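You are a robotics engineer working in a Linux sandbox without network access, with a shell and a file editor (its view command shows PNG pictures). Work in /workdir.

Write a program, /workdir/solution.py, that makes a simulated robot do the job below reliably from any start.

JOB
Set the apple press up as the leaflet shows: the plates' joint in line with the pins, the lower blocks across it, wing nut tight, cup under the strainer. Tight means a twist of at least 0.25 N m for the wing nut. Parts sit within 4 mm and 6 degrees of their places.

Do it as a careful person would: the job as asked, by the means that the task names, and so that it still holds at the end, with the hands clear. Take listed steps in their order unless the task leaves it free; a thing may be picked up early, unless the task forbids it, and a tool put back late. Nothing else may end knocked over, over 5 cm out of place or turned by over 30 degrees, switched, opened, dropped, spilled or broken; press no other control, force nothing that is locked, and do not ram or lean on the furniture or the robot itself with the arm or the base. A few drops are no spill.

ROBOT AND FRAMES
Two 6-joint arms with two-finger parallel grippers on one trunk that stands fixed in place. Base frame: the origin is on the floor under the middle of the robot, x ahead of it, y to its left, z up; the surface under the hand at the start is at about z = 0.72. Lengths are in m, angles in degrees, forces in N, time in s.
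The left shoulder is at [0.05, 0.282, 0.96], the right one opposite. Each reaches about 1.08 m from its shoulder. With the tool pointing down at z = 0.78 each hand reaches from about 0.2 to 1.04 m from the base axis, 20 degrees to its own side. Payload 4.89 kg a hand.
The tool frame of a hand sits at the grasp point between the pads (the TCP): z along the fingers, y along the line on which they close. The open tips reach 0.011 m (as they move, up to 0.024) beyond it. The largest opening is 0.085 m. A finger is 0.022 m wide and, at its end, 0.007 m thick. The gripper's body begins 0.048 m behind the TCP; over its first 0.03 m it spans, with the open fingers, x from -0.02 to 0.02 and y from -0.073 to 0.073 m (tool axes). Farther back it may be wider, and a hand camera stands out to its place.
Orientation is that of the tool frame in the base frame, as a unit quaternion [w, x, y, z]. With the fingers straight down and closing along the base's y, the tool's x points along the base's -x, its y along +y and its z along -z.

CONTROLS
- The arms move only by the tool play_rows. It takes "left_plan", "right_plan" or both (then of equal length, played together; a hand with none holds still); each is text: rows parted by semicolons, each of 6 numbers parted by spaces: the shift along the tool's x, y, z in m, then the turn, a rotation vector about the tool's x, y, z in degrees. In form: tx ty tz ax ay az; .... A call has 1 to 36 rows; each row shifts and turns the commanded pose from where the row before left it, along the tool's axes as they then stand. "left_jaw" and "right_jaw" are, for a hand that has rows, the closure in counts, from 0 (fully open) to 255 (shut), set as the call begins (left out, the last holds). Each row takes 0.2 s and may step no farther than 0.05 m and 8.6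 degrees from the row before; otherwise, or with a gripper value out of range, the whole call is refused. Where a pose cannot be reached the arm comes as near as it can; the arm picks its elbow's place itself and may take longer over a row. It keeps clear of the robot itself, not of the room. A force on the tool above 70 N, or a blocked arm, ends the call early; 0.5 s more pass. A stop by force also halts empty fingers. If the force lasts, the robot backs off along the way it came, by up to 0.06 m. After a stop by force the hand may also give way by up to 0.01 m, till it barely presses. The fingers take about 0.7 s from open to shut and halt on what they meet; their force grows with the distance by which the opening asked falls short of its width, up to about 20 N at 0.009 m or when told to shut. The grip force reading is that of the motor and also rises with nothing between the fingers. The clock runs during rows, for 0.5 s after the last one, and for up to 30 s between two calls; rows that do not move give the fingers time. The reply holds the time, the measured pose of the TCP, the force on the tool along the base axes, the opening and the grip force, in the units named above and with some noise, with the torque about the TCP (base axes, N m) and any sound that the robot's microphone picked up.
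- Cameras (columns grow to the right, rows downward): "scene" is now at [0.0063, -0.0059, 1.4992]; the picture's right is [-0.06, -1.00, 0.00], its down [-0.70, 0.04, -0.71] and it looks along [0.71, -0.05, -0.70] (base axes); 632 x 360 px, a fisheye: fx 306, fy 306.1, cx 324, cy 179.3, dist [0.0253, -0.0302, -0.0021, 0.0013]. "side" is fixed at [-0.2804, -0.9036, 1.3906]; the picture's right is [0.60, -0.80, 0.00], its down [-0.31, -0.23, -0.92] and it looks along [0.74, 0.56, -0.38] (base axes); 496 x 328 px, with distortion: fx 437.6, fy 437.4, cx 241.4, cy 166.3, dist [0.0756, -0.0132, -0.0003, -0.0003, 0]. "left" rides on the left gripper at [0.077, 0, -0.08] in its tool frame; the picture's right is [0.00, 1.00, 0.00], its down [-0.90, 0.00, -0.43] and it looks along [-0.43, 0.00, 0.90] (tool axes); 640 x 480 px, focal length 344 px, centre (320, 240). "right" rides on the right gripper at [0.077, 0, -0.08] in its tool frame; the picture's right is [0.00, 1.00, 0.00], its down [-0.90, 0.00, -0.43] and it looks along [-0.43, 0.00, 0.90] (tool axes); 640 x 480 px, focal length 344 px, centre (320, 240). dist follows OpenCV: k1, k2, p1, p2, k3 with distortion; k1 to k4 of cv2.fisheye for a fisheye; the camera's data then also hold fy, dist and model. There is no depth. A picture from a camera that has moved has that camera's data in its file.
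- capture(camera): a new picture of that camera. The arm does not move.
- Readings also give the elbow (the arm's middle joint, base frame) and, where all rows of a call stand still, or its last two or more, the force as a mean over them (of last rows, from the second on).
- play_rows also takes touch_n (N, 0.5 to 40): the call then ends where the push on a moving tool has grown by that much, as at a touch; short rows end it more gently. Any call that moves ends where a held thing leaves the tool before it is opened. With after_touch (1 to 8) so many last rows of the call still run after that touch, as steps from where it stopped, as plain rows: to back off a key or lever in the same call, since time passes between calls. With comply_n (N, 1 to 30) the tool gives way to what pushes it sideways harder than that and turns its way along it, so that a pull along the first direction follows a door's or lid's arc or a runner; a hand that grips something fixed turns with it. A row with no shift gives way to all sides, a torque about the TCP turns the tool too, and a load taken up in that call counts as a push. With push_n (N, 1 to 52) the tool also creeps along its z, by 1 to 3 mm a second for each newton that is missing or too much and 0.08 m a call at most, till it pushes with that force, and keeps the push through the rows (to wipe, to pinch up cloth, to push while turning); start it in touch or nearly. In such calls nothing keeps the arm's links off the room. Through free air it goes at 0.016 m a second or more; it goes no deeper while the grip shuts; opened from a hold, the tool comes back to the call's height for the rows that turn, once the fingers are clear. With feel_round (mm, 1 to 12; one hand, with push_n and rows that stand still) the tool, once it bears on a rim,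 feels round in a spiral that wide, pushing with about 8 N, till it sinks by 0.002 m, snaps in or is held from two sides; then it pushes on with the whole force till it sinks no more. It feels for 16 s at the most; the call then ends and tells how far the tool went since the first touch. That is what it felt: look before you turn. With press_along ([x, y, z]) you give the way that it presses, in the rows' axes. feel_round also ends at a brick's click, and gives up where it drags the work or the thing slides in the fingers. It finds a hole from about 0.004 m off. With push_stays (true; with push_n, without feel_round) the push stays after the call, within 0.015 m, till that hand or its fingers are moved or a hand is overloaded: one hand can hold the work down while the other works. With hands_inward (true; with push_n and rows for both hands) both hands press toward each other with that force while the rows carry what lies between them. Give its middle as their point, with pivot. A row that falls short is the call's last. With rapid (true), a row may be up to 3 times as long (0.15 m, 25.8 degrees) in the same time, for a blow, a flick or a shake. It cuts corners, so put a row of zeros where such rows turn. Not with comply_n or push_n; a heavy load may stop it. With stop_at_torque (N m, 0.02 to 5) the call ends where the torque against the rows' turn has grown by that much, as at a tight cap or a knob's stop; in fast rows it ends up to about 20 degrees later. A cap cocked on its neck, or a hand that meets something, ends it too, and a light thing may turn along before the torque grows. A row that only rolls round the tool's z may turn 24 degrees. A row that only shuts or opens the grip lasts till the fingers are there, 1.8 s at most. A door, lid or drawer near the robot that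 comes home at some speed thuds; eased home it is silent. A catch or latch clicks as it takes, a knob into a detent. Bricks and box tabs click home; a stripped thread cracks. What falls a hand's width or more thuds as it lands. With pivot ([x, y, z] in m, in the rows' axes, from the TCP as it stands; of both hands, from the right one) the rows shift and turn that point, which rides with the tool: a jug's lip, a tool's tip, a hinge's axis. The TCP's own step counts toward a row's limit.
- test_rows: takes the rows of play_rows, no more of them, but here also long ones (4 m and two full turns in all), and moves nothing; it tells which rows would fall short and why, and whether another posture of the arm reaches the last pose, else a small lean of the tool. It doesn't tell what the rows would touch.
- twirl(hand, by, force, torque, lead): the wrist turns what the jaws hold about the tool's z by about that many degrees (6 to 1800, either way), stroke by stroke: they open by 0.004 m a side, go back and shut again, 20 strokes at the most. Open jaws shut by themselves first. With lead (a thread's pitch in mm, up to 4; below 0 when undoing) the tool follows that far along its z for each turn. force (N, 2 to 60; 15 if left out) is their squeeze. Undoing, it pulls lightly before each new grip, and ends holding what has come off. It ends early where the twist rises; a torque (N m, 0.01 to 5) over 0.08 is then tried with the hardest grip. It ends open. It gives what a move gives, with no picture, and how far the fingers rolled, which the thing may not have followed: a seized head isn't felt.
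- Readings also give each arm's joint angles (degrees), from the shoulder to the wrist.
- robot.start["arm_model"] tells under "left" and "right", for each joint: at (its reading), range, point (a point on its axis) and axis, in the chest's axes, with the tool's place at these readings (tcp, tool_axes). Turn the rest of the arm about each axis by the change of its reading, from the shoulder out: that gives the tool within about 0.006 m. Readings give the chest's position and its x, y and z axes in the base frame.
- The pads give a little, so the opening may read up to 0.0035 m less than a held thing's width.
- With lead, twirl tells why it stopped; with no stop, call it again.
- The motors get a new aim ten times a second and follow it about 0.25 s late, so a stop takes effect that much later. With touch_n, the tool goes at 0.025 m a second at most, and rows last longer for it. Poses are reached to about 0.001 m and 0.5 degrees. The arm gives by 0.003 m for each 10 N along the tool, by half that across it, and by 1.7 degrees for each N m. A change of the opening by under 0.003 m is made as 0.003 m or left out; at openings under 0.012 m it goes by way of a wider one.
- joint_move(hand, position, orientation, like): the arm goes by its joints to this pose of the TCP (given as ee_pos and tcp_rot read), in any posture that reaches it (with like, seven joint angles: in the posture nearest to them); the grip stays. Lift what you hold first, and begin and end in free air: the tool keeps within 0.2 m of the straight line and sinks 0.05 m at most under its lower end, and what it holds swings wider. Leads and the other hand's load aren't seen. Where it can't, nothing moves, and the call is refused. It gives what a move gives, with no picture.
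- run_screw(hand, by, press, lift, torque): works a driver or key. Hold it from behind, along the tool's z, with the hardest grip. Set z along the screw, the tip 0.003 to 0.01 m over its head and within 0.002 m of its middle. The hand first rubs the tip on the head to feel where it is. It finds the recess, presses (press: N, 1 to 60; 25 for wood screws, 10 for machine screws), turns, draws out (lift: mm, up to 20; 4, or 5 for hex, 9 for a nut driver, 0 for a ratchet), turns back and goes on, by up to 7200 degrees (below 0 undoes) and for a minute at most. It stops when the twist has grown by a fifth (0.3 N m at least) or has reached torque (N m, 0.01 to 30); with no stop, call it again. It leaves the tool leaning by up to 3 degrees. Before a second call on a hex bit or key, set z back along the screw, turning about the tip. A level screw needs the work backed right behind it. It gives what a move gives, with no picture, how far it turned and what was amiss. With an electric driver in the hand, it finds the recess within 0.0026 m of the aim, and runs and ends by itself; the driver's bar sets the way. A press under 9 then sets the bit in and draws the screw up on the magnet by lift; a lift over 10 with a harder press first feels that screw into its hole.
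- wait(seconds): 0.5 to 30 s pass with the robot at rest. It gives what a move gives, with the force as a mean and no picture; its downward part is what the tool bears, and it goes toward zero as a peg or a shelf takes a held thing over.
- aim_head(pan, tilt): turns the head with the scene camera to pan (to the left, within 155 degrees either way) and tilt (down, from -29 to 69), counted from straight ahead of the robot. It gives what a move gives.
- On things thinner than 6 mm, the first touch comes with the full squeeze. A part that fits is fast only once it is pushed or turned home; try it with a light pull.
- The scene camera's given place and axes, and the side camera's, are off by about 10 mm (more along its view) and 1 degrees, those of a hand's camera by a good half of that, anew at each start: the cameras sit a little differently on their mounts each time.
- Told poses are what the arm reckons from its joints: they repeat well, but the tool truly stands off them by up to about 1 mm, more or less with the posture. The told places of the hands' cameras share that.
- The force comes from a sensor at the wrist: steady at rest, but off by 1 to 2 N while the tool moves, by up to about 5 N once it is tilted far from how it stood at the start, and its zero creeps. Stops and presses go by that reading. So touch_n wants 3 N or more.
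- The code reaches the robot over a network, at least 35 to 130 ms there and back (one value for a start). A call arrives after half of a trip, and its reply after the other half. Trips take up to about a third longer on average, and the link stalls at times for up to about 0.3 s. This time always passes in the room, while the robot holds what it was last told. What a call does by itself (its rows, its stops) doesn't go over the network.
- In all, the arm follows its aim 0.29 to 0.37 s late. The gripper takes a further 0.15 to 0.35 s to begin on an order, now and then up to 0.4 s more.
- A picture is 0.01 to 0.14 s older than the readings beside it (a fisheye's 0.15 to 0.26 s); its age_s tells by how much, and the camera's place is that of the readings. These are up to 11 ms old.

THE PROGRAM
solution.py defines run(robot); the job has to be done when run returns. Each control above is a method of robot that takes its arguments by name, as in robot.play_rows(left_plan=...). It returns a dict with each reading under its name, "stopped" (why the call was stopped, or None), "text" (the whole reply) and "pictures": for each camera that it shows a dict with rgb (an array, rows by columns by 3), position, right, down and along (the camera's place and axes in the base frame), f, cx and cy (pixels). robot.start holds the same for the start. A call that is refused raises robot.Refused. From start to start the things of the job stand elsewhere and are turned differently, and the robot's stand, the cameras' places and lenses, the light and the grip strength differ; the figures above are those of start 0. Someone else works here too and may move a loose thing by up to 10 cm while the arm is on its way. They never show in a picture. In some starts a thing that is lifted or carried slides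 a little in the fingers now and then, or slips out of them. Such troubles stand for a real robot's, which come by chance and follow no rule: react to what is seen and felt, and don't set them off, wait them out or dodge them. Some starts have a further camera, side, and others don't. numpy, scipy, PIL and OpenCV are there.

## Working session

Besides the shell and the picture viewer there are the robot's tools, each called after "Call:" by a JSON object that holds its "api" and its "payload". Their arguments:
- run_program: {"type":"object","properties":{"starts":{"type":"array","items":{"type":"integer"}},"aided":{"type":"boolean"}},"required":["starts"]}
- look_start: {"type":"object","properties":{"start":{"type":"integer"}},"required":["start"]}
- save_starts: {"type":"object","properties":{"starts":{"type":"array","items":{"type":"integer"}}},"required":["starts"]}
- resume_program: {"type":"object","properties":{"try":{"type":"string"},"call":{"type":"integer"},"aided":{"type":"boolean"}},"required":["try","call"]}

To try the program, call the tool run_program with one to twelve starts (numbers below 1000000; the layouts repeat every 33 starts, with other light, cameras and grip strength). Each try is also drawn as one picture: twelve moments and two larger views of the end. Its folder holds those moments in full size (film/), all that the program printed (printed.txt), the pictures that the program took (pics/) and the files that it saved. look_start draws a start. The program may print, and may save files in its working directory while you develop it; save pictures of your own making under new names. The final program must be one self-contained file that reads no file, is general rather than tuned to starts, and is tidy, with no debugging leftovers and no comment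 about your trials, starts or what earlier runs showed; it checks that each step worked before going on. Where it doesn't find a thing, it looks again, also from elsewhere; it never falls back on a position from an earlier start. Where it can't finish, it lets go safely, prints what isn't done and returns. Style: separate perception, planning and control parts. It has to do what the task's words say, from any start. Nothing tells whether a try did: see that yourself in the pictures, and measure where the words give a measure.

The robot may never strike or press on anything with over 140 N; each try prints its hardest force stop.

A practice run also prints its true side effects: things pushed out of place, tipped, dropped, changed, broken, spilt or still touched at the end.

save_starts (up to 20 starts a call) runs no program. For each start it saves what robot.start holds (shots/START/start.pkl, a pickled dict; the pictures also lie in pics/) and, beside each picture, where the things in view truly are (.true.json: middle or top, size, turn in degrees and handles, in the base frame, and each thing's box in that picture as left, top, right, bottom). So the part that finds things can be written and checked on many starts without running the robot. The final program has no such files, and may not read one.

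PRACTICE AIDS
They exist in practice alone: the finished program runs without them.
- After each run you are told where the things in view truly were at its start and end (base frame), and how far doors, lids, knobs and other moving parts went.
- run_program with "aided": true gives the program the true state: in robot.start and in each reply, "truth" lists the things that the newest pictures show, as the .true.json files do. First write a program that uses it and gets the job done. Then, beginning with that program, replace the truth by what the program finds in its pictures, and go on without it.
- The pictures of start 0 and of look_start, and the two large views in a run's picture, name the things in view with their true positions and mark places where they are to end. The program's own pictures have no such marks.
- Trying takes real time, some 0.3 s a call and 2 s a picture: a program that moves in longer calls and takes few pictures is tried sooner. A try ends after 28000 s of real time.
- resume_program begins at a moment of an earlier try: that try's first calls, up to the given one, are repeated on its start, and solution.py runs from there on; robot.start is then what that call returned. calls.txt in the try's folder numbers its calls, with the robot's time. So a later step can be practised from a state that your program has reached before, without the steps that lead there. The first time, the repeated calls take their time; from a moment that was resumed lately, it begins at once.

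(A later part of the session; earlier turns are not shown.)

View /workdir/tmp/m0.png

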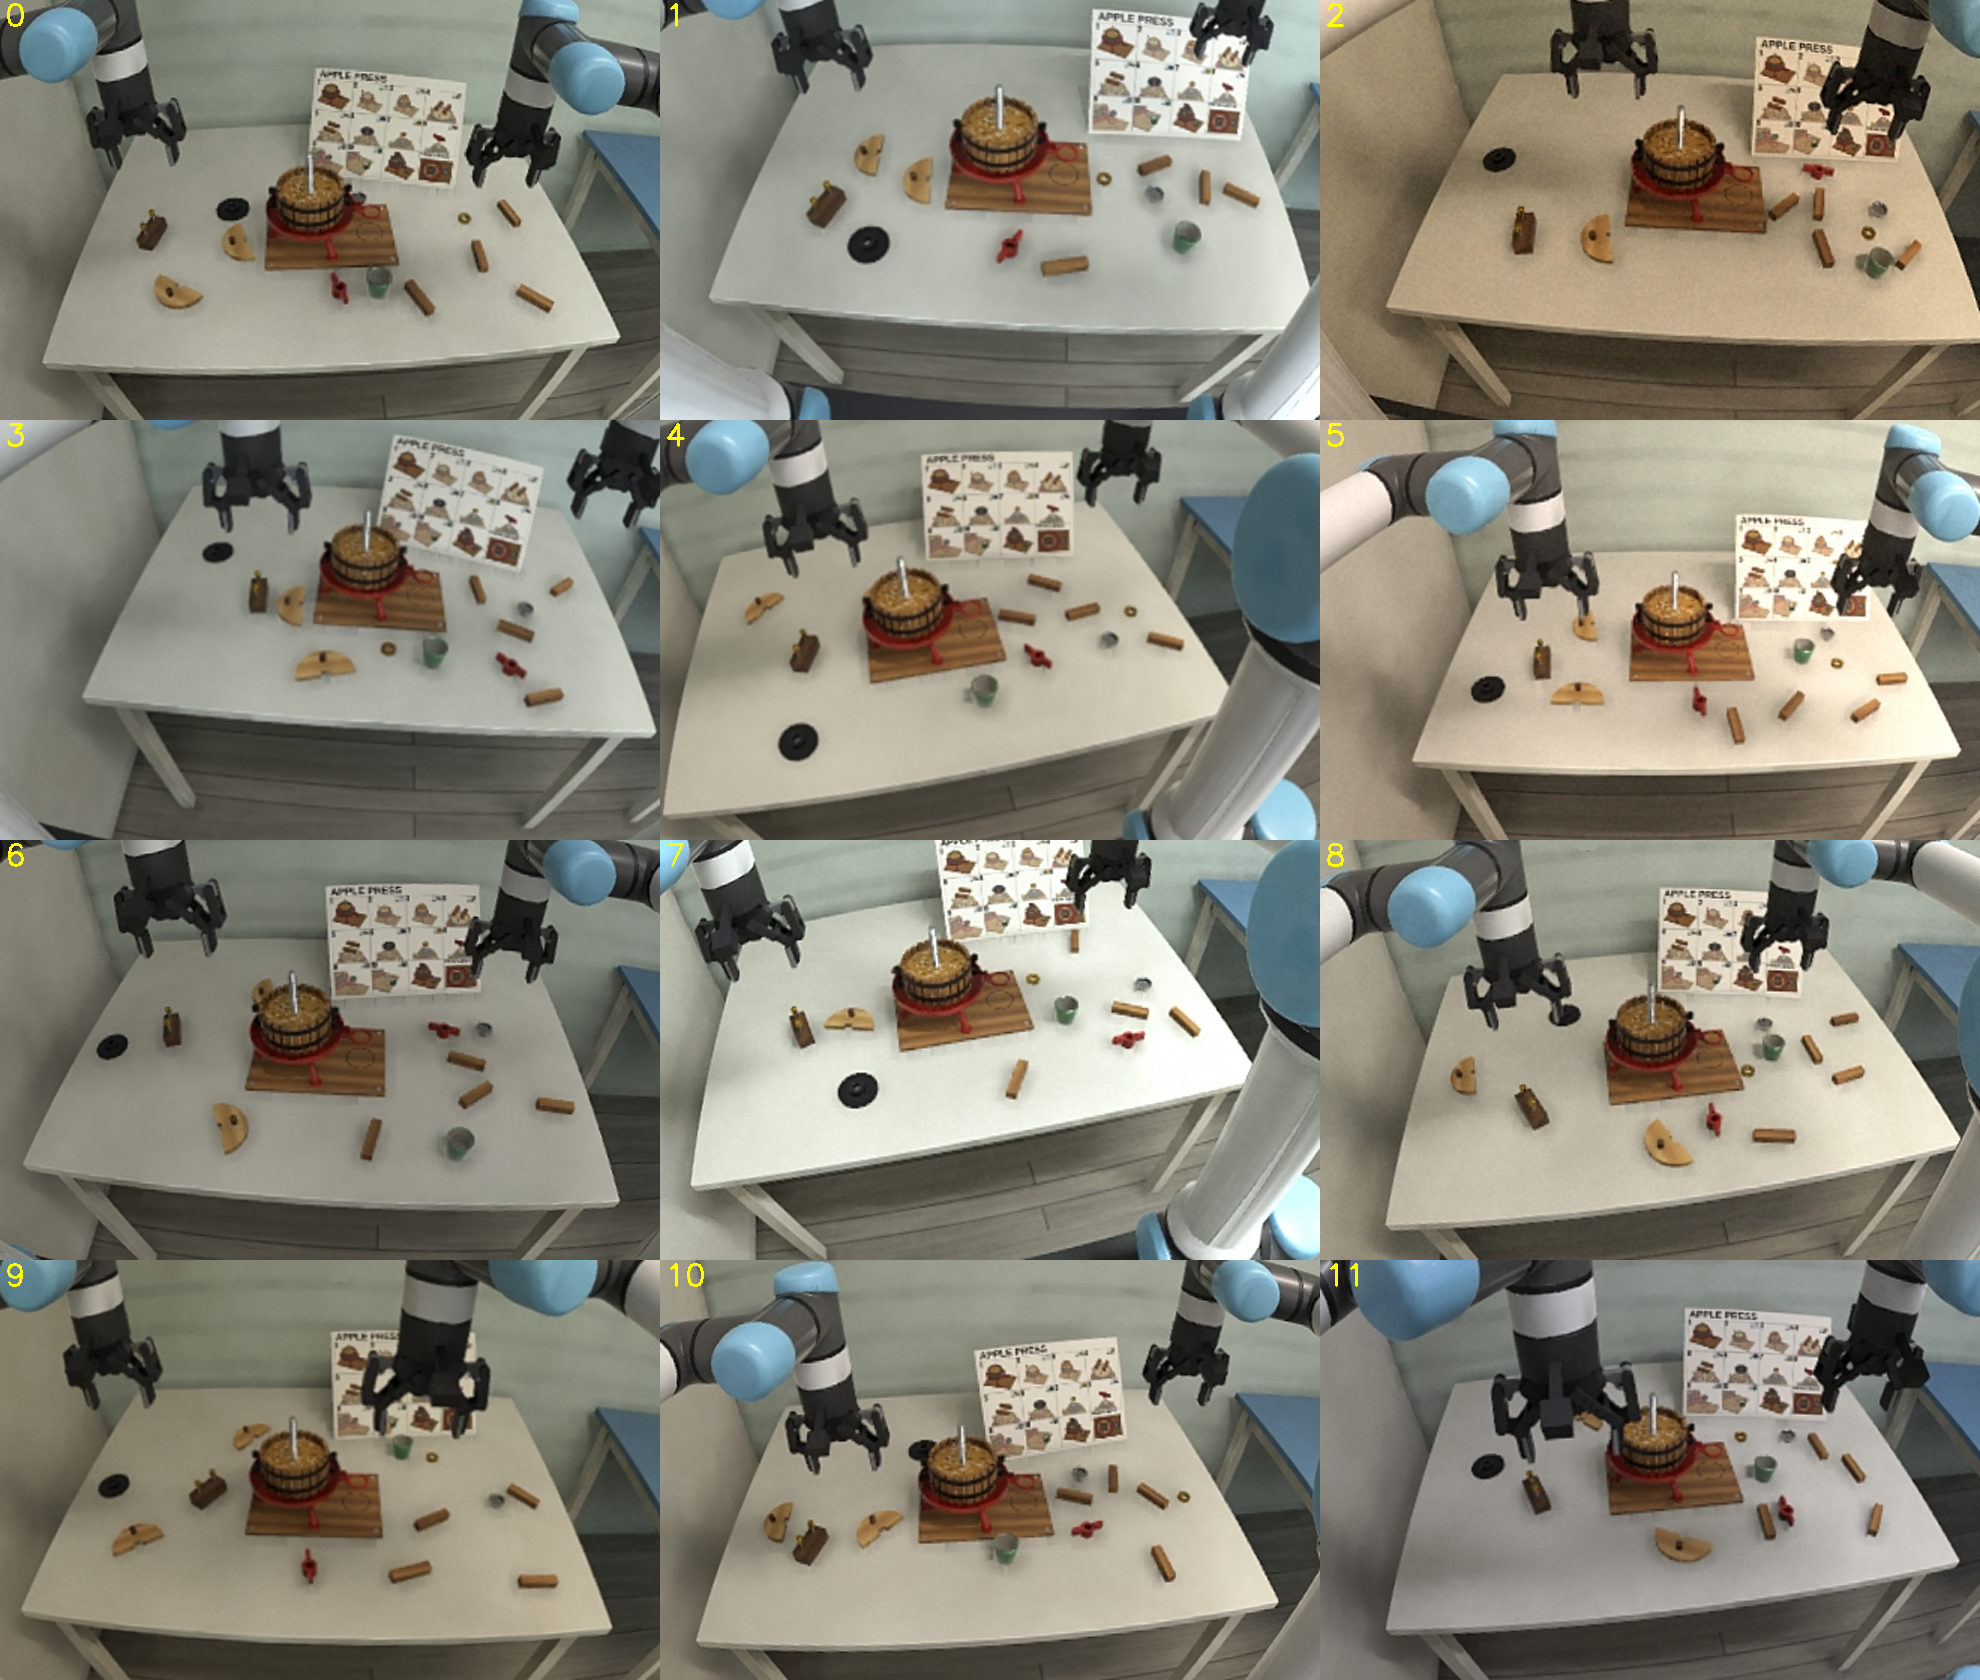

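View /workdir/tmp/m1.png

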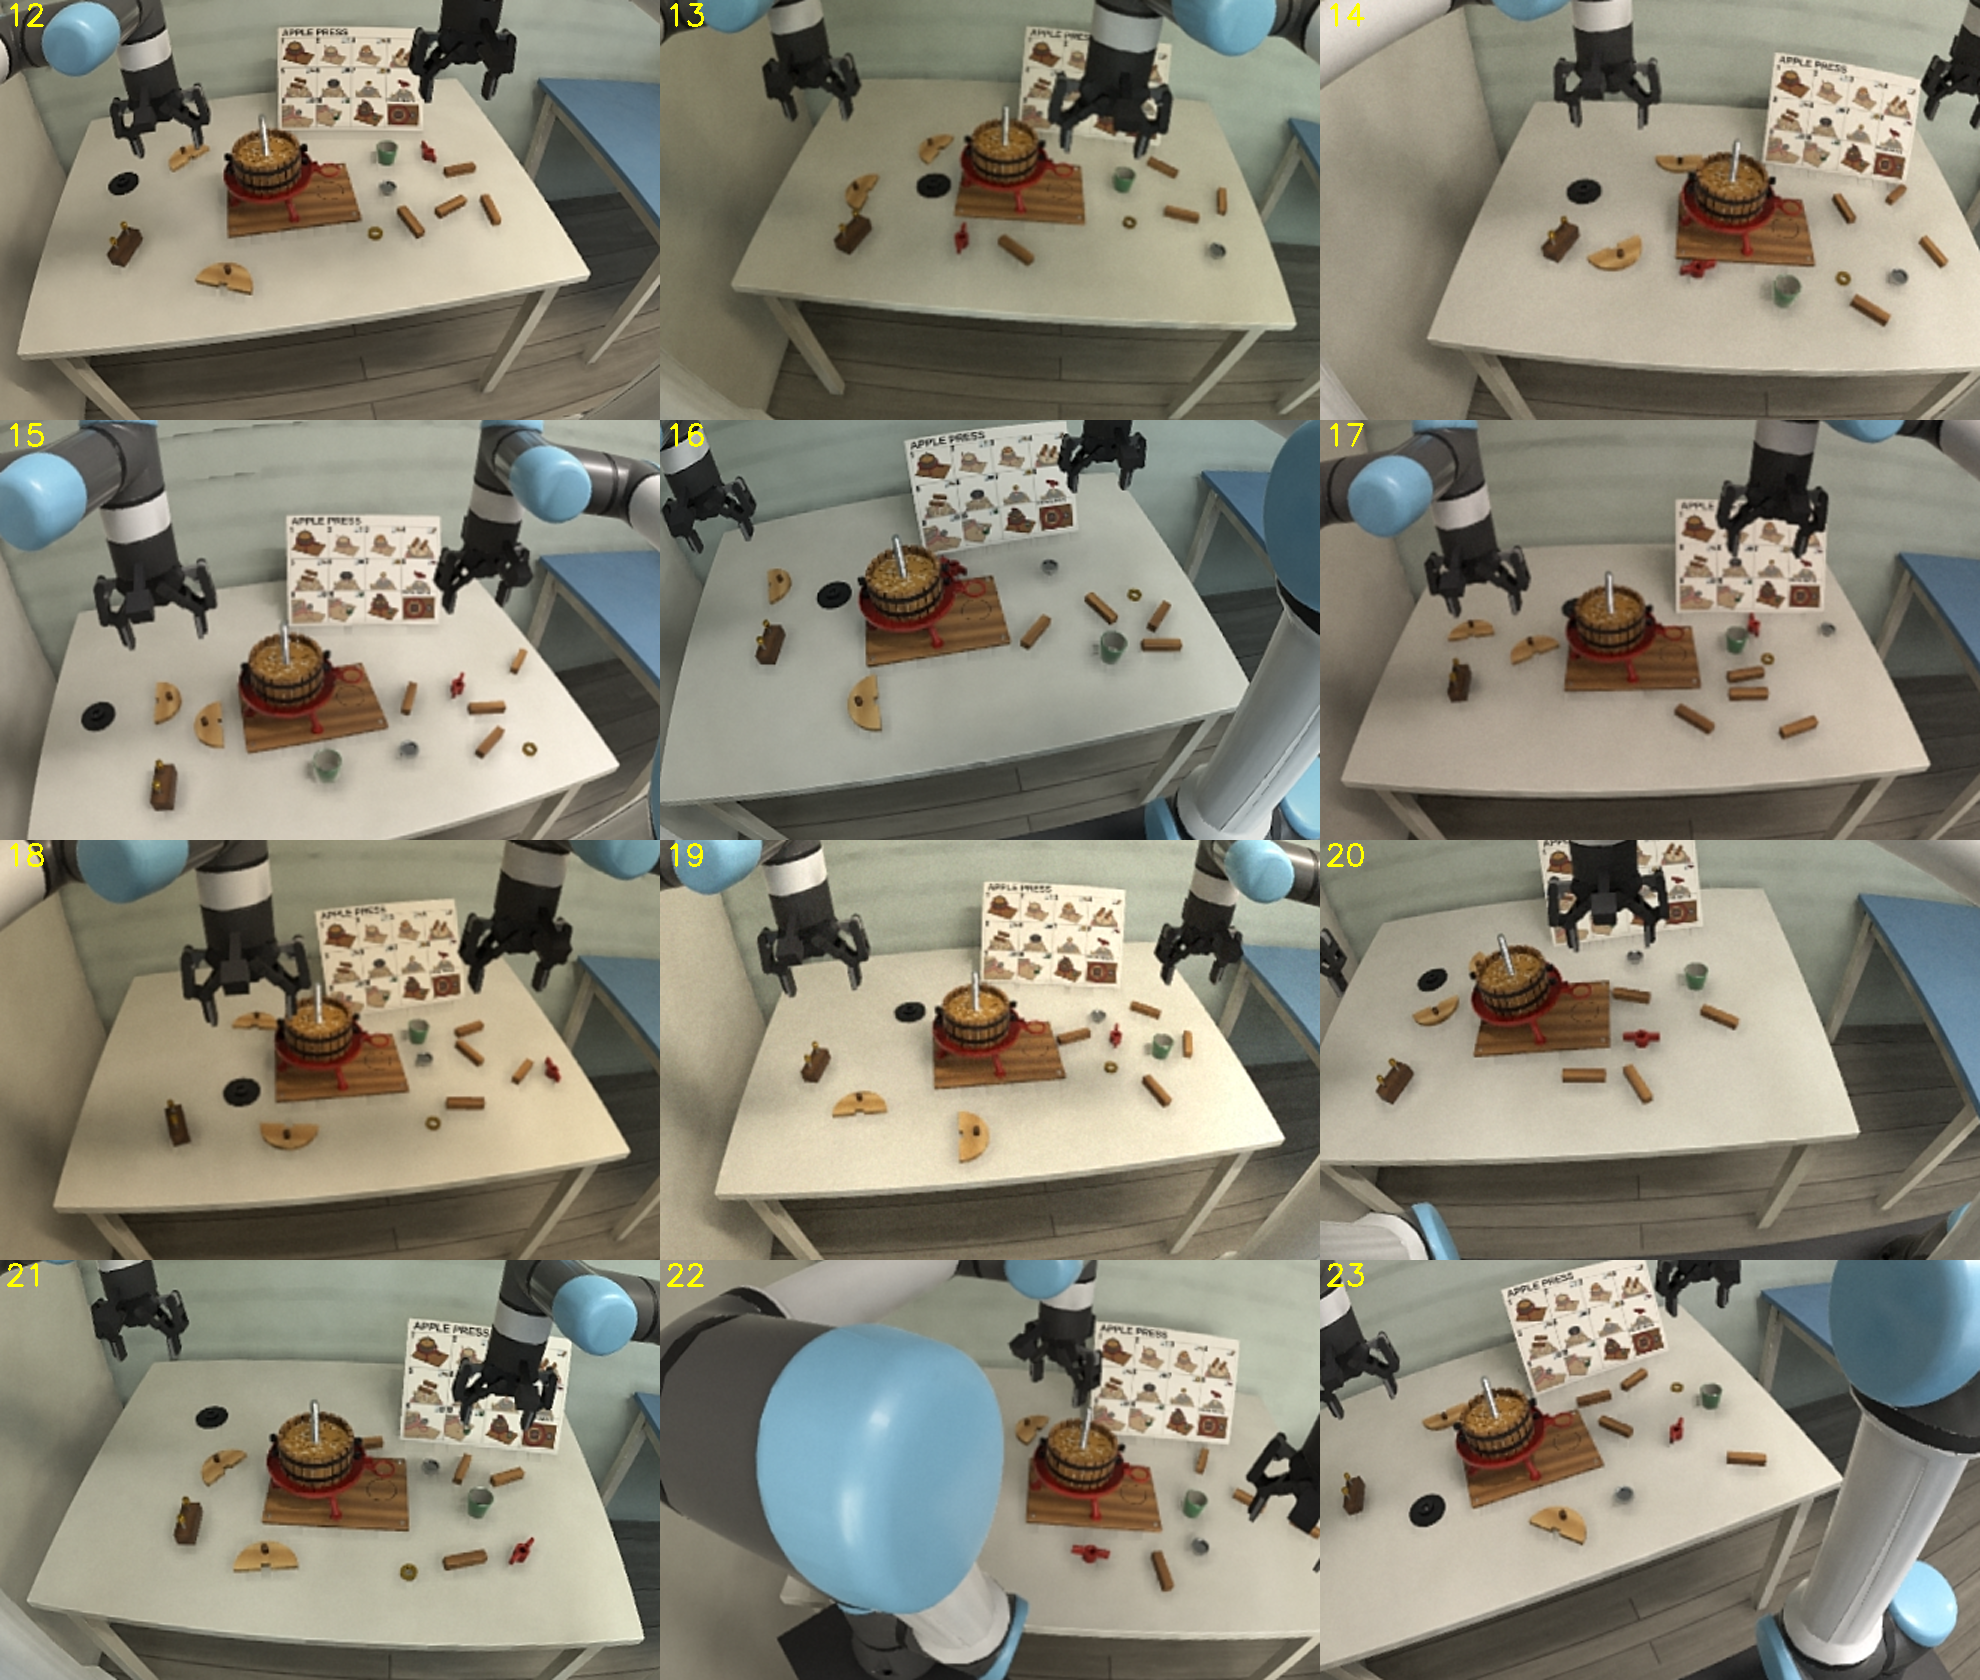

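View /workdir/tmp/m2.png

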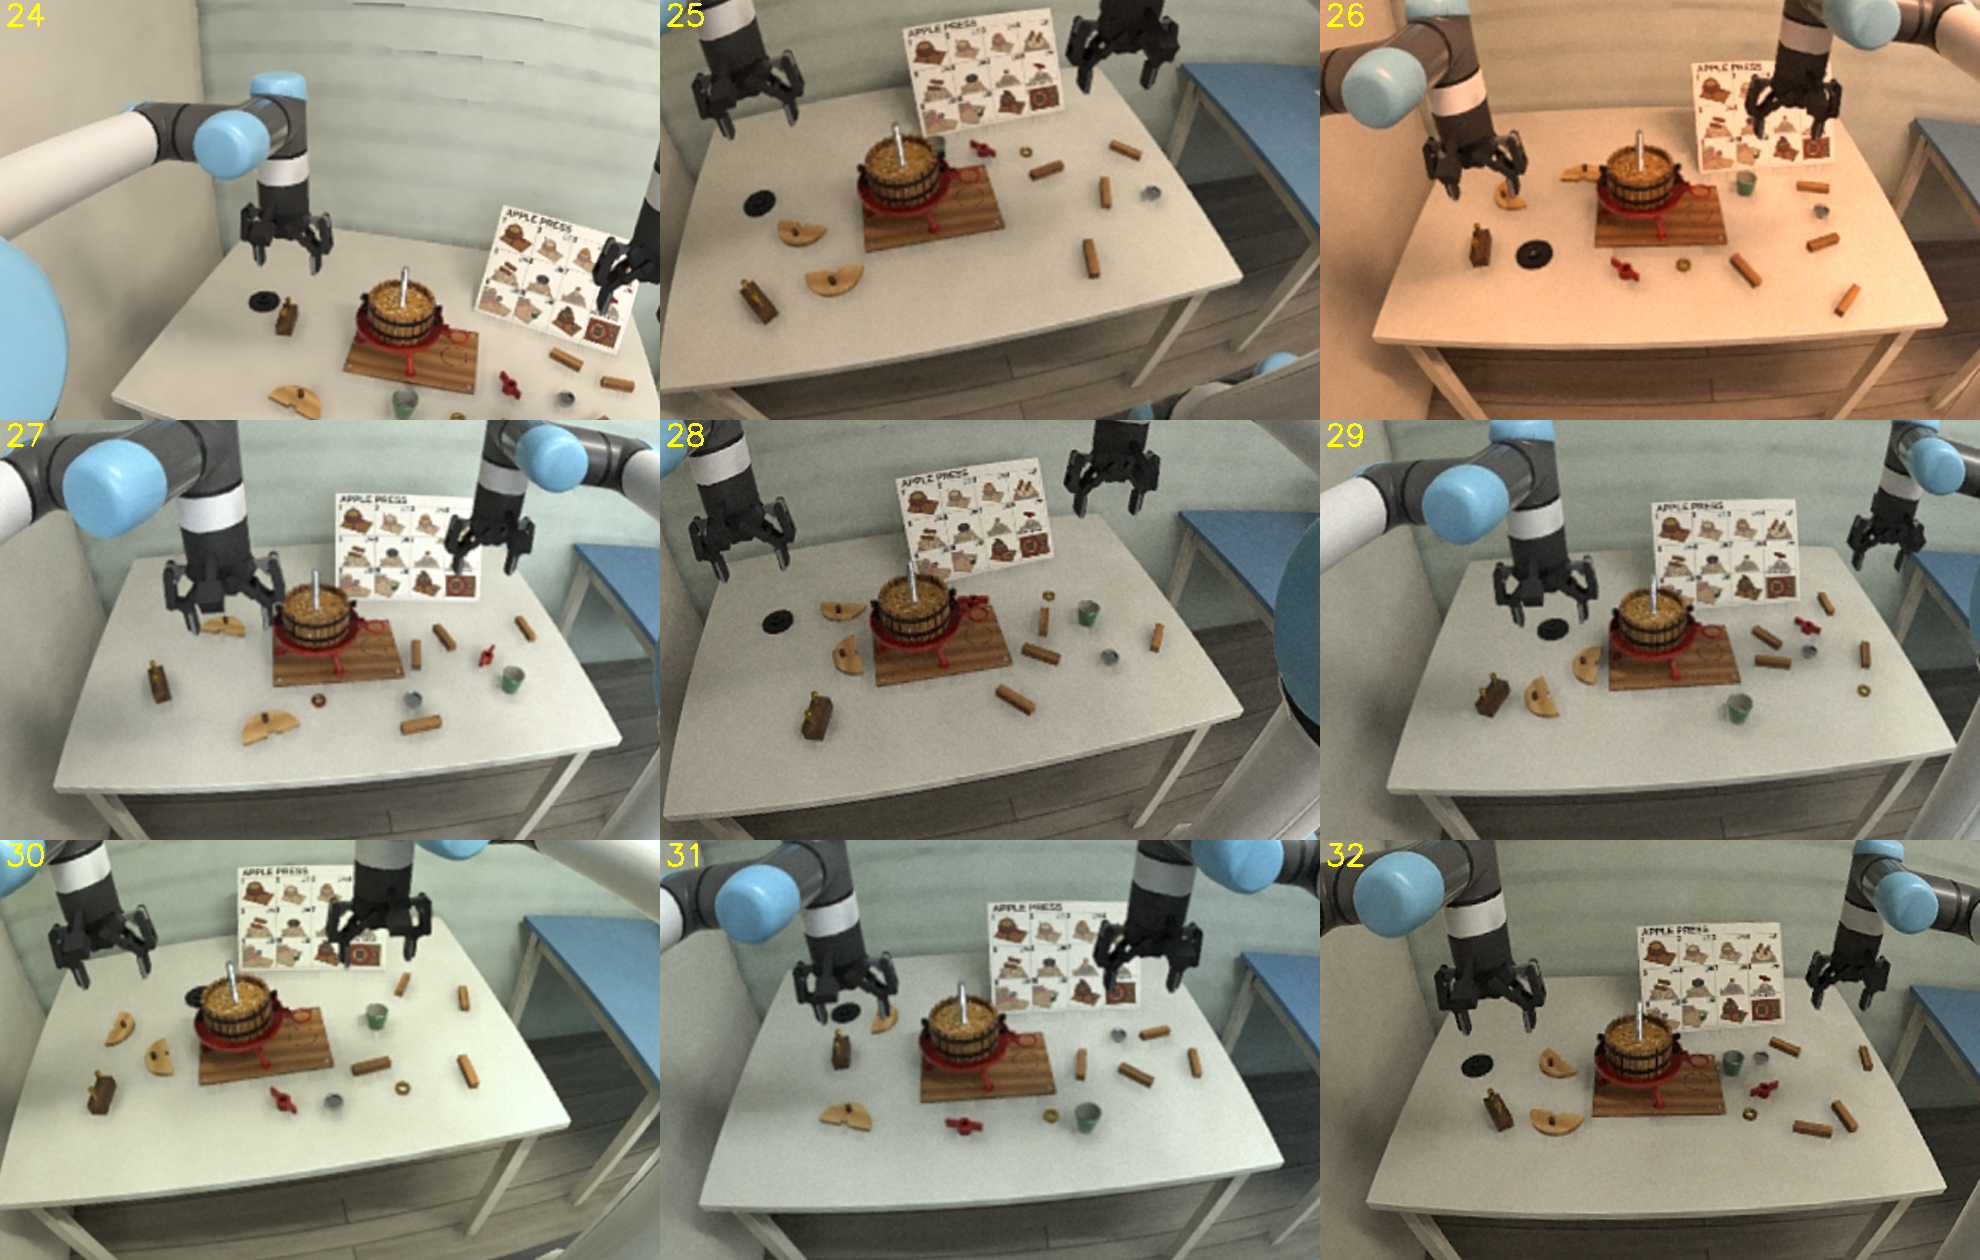

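```bash
cd /workdir; cat > tmp/tr.py <<'E'
import json,glob,collections,numpy as np
R=collections.defaultdict(list)
for s in range(33):
    T={}
    for f in glob.glob(f'shots/{s}/pics/*.true.json'):
        for t in json.load(open(f))['things']:
            T[(t['name'],tuple(t['centre']))]=t
    for t in T.values(): R[t['name']].append((s,t))
for n,l in R.items():
    c=np.array([t['centre'] for s,t in l]); sz=np.array([t['size'] for s,t in l])
    print(n,len(l),'c',c.min(0),c.max(0),'size',sz.min(0),sz.max(0), set(k for s,t in l for k in t))
for n in R:
    if n in('leaflet','pin holder') or 'press' in n and 'disc' not in n:
        for s,t in R[n]: print(s,n,t['centre'],t['yaw'],t['tilt'],t['foot_top_z'])
E
python3 tmp/tr.py
```

```text
basket pin 62 c [0.497 0.165 0.757] [0.881 0.547 0.757] size [0.015 0.015 0.066] [0.015 0.015 0.066] {'yaw', 'name', 'foot_top_z', 'size', 'box', 'tilt', 'centre'}
half plate 66 c [ 0.374 -0.135  0.736] [1.07  0.762 0.736] size [0.128 0.063 0.032] [0.128 0.063 0.032] {'yaw', 'name', 'foot_top_z', 'size', 'box', 'tilt', 'centre'}
oak block 132 c [ 0.452 -0.712  0.731] [1.019 0.369 0.731] size [0.09  0.022 0.022] [0.09  0.022 0.022] {'yaw', 'name', 'foot_top_z', 'size', 'box', 'tilt', 'centre'}
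iron pressure disc 33 c [ 0.454 -0.018  0.729] [1.042 0.837 0.729] size [0.09  0.09  0.018] [0.09  0.09  0.018] {'yaw', 'name', 'foot_top_z', 'size', 'box', 'tilt', 'centre'}
brass washer 33 c [ 0.441 -0.592  0.724] [0.973 0.562 0.724] size [0.034 0.034 0.009] [0.034 0.034 0.009] {'yaw', 'name', 'foot_top_z', 'size', 'box', 'tilt', 'centre'}
little strainer 33 c [ 0.507 -0.581  0.73 ] [0.948 0.213 0.73 ] size [0.043 0.043 0.021] [0.043 0.043 0.021] {'yaw', 'name', 'foot_top_z', 'size', 'box', 'tilt', 'centre'}
green enamel cup 33 c [ 0.498 -0.528  0.744] [0.986 0.292 0.744] size [0.056 0.055 0.048] [0.056 0.055 0.048] {'yaw', 'name', 'foot_top_z', 'size', 'box', 'tilt', 'centre'}
wing nut 33 c [ 0.485 -0.642  0.735] [0.941 0.367 0.735] size [0.08  0.032 0.03 ] [0.08  0.032 0.03 ] {'yaw', 'name', 'foot_top_z', 'size', 'box', 'tilt', 'centre'}
leaflet 1 c [ 0.942 -0.366  0.853] [ 0.942 -0.366  0.853] size [0.42  0.193 0.265] [0.42  0.193 0.265] {'yaw', 'name', 'foot_top_z', 'size', 'box', 'tilt', 'centre'}
pin holder 15 c [0.521 0.179 0.737] [0.736 0.537 0.737] size [0.09  0.04  0.034] [0.09  0.04  0.034] {'yaw', 'name', 'foot_top_z', 'size', 'box', 'tilt', 'centre'}
1 leaflet [0.942, -0.366, 0.853] -86.0 0 [0.72, 0.985]
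1 pin holder [0.568, 0.416, 0.737] -21.0 0 [0.72, 0.754]
2 pin holder [0.588, 0.319, 0.737] 8.0 0 [0.72, 0.754]
8 pin holder [0.687, 0.179, 0.737] 26.0 0 [0.72, 0.754]
10 pin holder [0.68, 0.356, 0.737] -21.0 0 [0.72, 0.754]
12 pin holder [0.736, 0.351, 0.737] -24.0 0 [0.72, 0.754]
13 pin holder [0.644, 0.376, 0.737] -22.0 0 [0.72, 0.754]
14 pin holder [0.652, 0.26, 0.737] -22.0 0 [0.72, 0.754]
15 pin holder [0.521, 0.181, 0.737] -7.0 0 [0.72, 0.754]
16 pin holder [0.683, 0.383, 0.737] -11.0 0 [0.72, 0.754]
17 pin holder [0.702, 0.406, 0.737] 6.0 0 [0.72, 0.754]
20 pin holder [0.566, 0.537, 0.737] -24.0 0 [0.72, 0.754]
21 pin holder [0.56, 0.359, 0.737] 3.0 0 [0.72, 0.754]
26 pin holder [0.726, 0.375, 0.737] 8.0 0 [0.72, 0.754]
28 pin holder [0.612, 0.185, 0.737] -16.0 0 [0.72, 0.754]
29 pin holder [0.717, 0.327, 0.737] -21.0 0 [0.72, 0.754]
```

```bash
cd /workdir; cat > lib0.py <<'E'
import numpy as np, cv2, pickle, time
from scipy.spatial.transform import Rotation as Rot
def q2R(q): return Rot.from_quat([q[1],q[2],q[3],q[0]]).as_matrix()
def R2q(R):
    x,y,z,w=Rot.from_matrix(R).as_quat(); return [w,x,y,z]
DOWN=np.diag([-1.,1,-1])
def Rz(a): return Rot.from_euler('z',a,degrees=True).as_matrix()
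def Ry(a): return Rot.from_euler('y',a,degrees=True).as_matrix()
def Rx(a): return Rot.from_euler('x',a,degrees=True).as_matrix()
def down(yaw=0,pitch=0): return Rz(yaw)@Ry(-pitch)@DOWN
CAM=np.array([.077,0,-.08])
class B:
    def __init__(s,robot): s.r=robot; s.last=robot.start; s.n=0
    def pose(s,h): return np.array(s.last[h+'_ee_pos']),q2R(s.last[h+'_tcp_rot'])
    def rows(s,p0,R0,p1,R1,step=.045,turn=8):
        rv=Rot.from_matrix(R0.T@R1).as_rotvec()
        n=int(max(1,np.ceil(np.linalg.norm(p1-p0)/step),np.ceil(np.degrees(np.linalg.norm(rv))/turn)))
        out=[];R=R0
        for i in range(n):
            out.append(np.r_[R.T@(p1-p0)/n,np.degrees(rv)/n]); R=R@Rot.from_rotvec(rv/n).as_matrix()
        return out
    def play(s,h,rows,jaw=None,**k):
        while len(rows):
            a={h+'_plan':'; '.join(' '.join(f'{v:.5f}' for v in r) for r in rows[:36])}
            if jaw is not None:a[h+'_jaw']=jaw
            s.last=s.r.play_rows(**a,**k); rows=rows[36:]
            if s.last['stopped']: print('STOP',s.last['stopped']);break
        return s.last
    def move(s,h,p,R=None,jaw=None,step=.045,**k):
        p0,R0=s.pose(h); R=R0 if R is None else R; p=np.array(p,float)
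        s.play(h,s.rows(p0,R0,p,R,step),jaw,**k)
        p1,R1=s.pose(h)
        print(h,'to',p.round(4),'err mm',((p1-p)*1e3).round(1),'deg',np.degrees(Rot.from_matrix(R1@R.T).as_rotvec()).round(2),'F',s.last[h+'_force'],'gap',s.last[h+'_finger_gap'],'t',s.last['time_s'])
    def camto(s,h,c,R): s.move(h,np.array(c)-R@CAM,R)
    def jaw(s,h,j,n=1):
        s.play(h,[np.zeros(6)]*n,j); print('jaw',j,s.last[h+'_finger_gap'],s.last[h+'_grip_force'])
    def shot(s,c,name=None):
        r=s.r.capture(camera=c); s.n+=1
        p=r['pictures'][c]; 
        pickle.dump(dict(pic=p,r={k:v for k,v in r.items() if k!='pictures'}),open(f'{name or s.n}.pkl','wb'))
        return p
E
cat > solution.py <<'E'
import sys,os
sys.path.insert(0,'/workdir')
from lib0 import *
def run(robot):
    print(os.getcwd(),os.listdir('.'))
    b=B(robot)
    R=down(4,35)
    b.camto('right',[0.66,-0.385,1.03],R)
    print(b.last['text']); print(b.last.keys(), b.last['pictures'].keys())
    b.shot('right','all')
    for i,(y,dz) in enumerate([(-0.27,0.07),(-0.366,0.07),(-0.46,0.07),(-0.46,0),(-0.366,0),(-0.27,0),(-0.27,-.06),(-0.366,-.06),(-0.46,-.06)]):
        b.camto('right',[0.785+dz*.5,y-0.01,0.965+dz],R)
        b.shot('right',f'l{i}')
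E
```

```text
(no output)
```

Call:
{"api": "run_program", "payload": {"starts": [1], "aided": true}}

```text
start 1: the program ran to its end; ended at 14 s after 20 calls; force stops 0; side effects: none; picture: runs/004_start1/film.png
truly, at the start (base frame, m): basket pin middle [0.546, 0.425, 0.757], turned -111.0 degrees; basket pin middle [0.59, 0.408, 0.757], turned -111.0 degrees; half plate middle [0.655, 0.228, 0.736], turned 6.0 degrees; half plate middle [0.733, 0.363, 0.736], turned 4.0 degrees; oak block middle [0.676, -0.429, 0.731], turned -12.0 degrees; oak block middle [0.452, -0.094, 0.731], turned 102.0 degrees; oak block middle [0.661, -0.521, 0.731], turned 64.0 degrees; oak block middle [0.733, -0.314, 0.731], turned 118.0 degrees; iron pressure disc middle [0.484, 0.302, 0.729], turned -109.0 degrees; brass washer middle [0.686, -0.189, 0.724], turned 84.0 degrees; little strainer middle [0.64, -0.297, 0.73], turned 166.0 degrees; green enamel cup middle [0.52, -0.344, 0.744], turned -136.0 degrees; wing nut middle [0.486, 0.013, 0.735], turned -32.0 degrees; leaflet middle [0.942, -0.366, 0.853], turned -86.0 degrees; pin holder middle [0.568, 0.416, 0.737], turned -21.0 degrees
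truly, at the end (base frame, m): basket pin middle [0.546, 0.425, 0.757], turned -111.0 degrees; basket pin middle [0.59, 0.408, 0.757], turned -111.0 degrees; half plate middle [0.655, 0.228, 0.736], turned 6.0 degrees; half plate middle [0.733, 0.363, 0.736], turned 4.0 degrees; oak block middle [0.676, -0.429, 0.731], turned -12.0 degrees; oak block middle [0.452, -0.094, 0.731], turned 102.0 degrees; oak block middle [0.661, -0.521, 0.731], turned 64.0 degrees; oak block middle [0.733, -0.314, 0.731], turned 118.0 degrees; iron pressure disc middle [0.484, 0.302, 0.729], turned -109.0 degrees; brass washer middle [0.686, -0.189, 0.724], turned 84.0 degrees; little strainer middle [0.64, -0.297, 0.73], turned 166.0 degrees; green enamel cup middle [0.52, -0.344, 0.744], turned -136.0 degrees; wing nut middle [0.486, 0.013, 0.735], turned -32.0 degrees; leaflet middle [0.942, -0.366, 0.853], turned -86.0 degrees; pin holder middle [0.568, 0.416, 0.737], turned -21.0 degrees
ics']
right to [ 0.7687 -0.3774  1.0086] err mm [-0.3 -0.   0.3] deg [ 0.2   0.2  -0.09] F [-1.4, -0.9, -0.6] gap 0.0852 t 1.7
time_s: 1.7
left_ee_pos: [0.5332, 0.2892, 1.0919]
left_tcp_rot: [0.0, 0.0, 1.0, 0.0]
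left_force: [-0.2, 0.2, 0.0]
left_wrist_torque: [-0.03, -0.06, 0.0]
left_finger_gap: 0.0852
left_grip_force: 0.1
left_joint angles: [-0.4, -2.2, 0.0, 99.7, 97.4, 90.0, -0.4]
left_elbow: [0.0441, 0.4129, 1.3852]
right_ee_pos: [0.7684, -0.3774, 1.0089]
right_tcp_rot: [0.299, -0.032, 0.954, 0.012]
right_force: [-1.4, -0.9, -0.6]
right_wrist_torque: [0.1, -0.27, 0.02]
right_finger_gap: 0.0852
right_grip_force: 0.0
right_joint angles: [-10.4, 19.4, 0.0, 102.8, 156.2, 81.6, -11.7]
right_elbow: [0.2001, -0.4392, 1.3609]
right joints allow a turn about the tool's z of: [180.0, -160.0]
chest position: [0.0001, -0.0001, 0.9601]
chest axes: [[1.0, 0.0, 0.0001], [0.0, 1.0, -0.0001], [-0.0001, 0.0001, 1.0]]
head pan, tilt: [4.2, 55.4]
dict_keys(['stopped', 'text', 'time_s', 'left_ee_pos', 'left_tcp_rot', 'left_force', 'left_wrist_torque', 'left_finger_gap', 'left_grip_force', 'left_joint angles', 'left_elbow', 'right_ee_pos', 'right_tcp_rot', 'right_force', 'right_wrist_torque', 'right_finger_gap', 'right_grip_force', 'right_joint angles', 'right_elbow', "right joints allow a turn about the tool's z of", 'chest position', 'chest axes', 'head pan, tilt', 'truth', 'pictures']) dict_keys([])
right to [ 0.9287 -0.2724  1.0136] err mm [-0.5  1.4 -0.2] deg [-0.05  0.05 -0.05] F [-2.2, -0.8, -0.5] gap 0.0852 t 3.5
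right to [ 0.9287 -0.3684  1.0136] err mm [ 0.5 -1.   0.2] deg [ 0.03 -0.06  0.1 ] F [-1.5, -0.3, -1.5] gap 0.0852 t 4.9
right to [ 0.9287 -0.4624  1.0136] err mm [-0.2  0.4  0.5] deg [ 0.03 -0.06  0.1 ] F [-1.3, -0.7, -1.5] gap 0.0852 t 6.3
right to [ 0.8937 -0.4624  0.9436] err mm [ 0.7 -0.4 -0.5] deg [-0.07 -0.31  0.06] F [-1.5, -1.0, -1.0] gap 0.0852 t 7.5
right to [ 0.8937 -0.3684  0.9436] err mm [ 0.1  0.3 -1.1] deg [-0.04 -0.06 -0.05] F [-1.3, -0.6, -1.1] gap 0.0852 t 8.9
right to [ 0.8937 -0.2724  0.9436] err mm [ 0.3 -0.  -0.1] deg [-0.06  0.52 -0.05] F [-1.8, -1.0, -1.2] gap 0.0852 t 10.3
right to [ 0.8637 -0.2724  0.8836] err mm [-0.3 -0.2  0.3] deg [ 0.07 -0.16 -0.01] F [-1.5, -0.6, -1.0] gap 0.0852 t 11.5
right to [ 0.8637 -0.3684  0.8836] err mm [-0.1 -0.1  0.8] deg [ 0.15 -0.3   0.13] F [-1.3, -0.3, -1.1] gap 0.0852 t 12.9
right to [ 0.8637 -0.4624  0.8836] err mm [ 0.5 -0.3  0.3] deg [-0.09  0.19  0.06] F [-1.5, -0.1, -1.2] gap 0.0852 t 14.3
```

```bash
cd /workdir; ls -R runs/004_start1; head -5 runs/004_start1/printed.txt; cat runs/004_start1/calls.txt | cut -c1-200 | head; python3 - <<'E'
import pickle,cv2,numpy as np
ims=[pickle.load(open(f'runs/004_start1/{n}.pkl','rb'))['pic']['rgb'][::-1,::-1,::-1] for n in ['all']+[f'l{i}' for i in range(9)]]
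cv2.imwrite('tmp/a.png',cv2.resize(ims[0],None,fx=2,fy=2,interpolation=cv2.INTER_CUBIC))
o=[1,2,3,6,5,4,7,8,9]
cv2.imwrite('tmp/b.png',np.vstack([np.hstack([ims[k] for k in o[i:i+3]]) for i in (0,3,6)]))
E
```

```text
runs/004_start1:
all.pkl
calls.txt
film
film.png
l0.pkl
l1.pkl
l2.pkl
l3.pkl
l4.pkl
l5.pkl
l6.pkl
l7.pkl
l8.pkl
pics
printed.txt
solution.py

runs/004_start1/film:
00_0s.png
01_0s.png
02_6s.png
03_6s.png
04_6s.png
05_6s.png
06_11s.png
07_11s.png
08_11s.png
09_11s.png
10_14s.png
11_14s.png

runs/004_start1/pics:
000_left.json
000_left.png
000_right.json
000_right.png
000_scene.json
000_scene.png
000_side.json
000_side.png
002_right.json
002_right.png
004_right.json
004_right.png
006_right.json
006_right.png
009_right.json
009_right.png
011_right.json
011_right.png
013_right.json
013_right.png
015_right.json
015_right.png
018_right.json
018_right.png
020_right.json
020_right.png
022_right.json
022_right.png
/workdir/runs/004_start1 ['.link', 'solution.py', 'printed.txt', 'pics']
right to [ 0.7687 -0.3774  1.0086] err mm [-0.3 -0.   0.3] deg [ 0.2   0.2  -0.09] F [-1.4, -0.9, -0.6] gap 0.0852 t 1.7
time_s: 1.7
left_ee_pos: [0.5332, 0.2892, 1.0919]
left_tcp_rot: [0.0, 0.0, 1.0, 0.0]
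1 1.7 s play_rows
2 1.8 s capture
3 3.5 s play_rows
4 3.6 s capture
5 4.9 s play_rows
6 5.0 s capture
7 6.3 s play_rows
8 6.4 s capture
9 7.5 s play_rows
10 7.5 s capture
```

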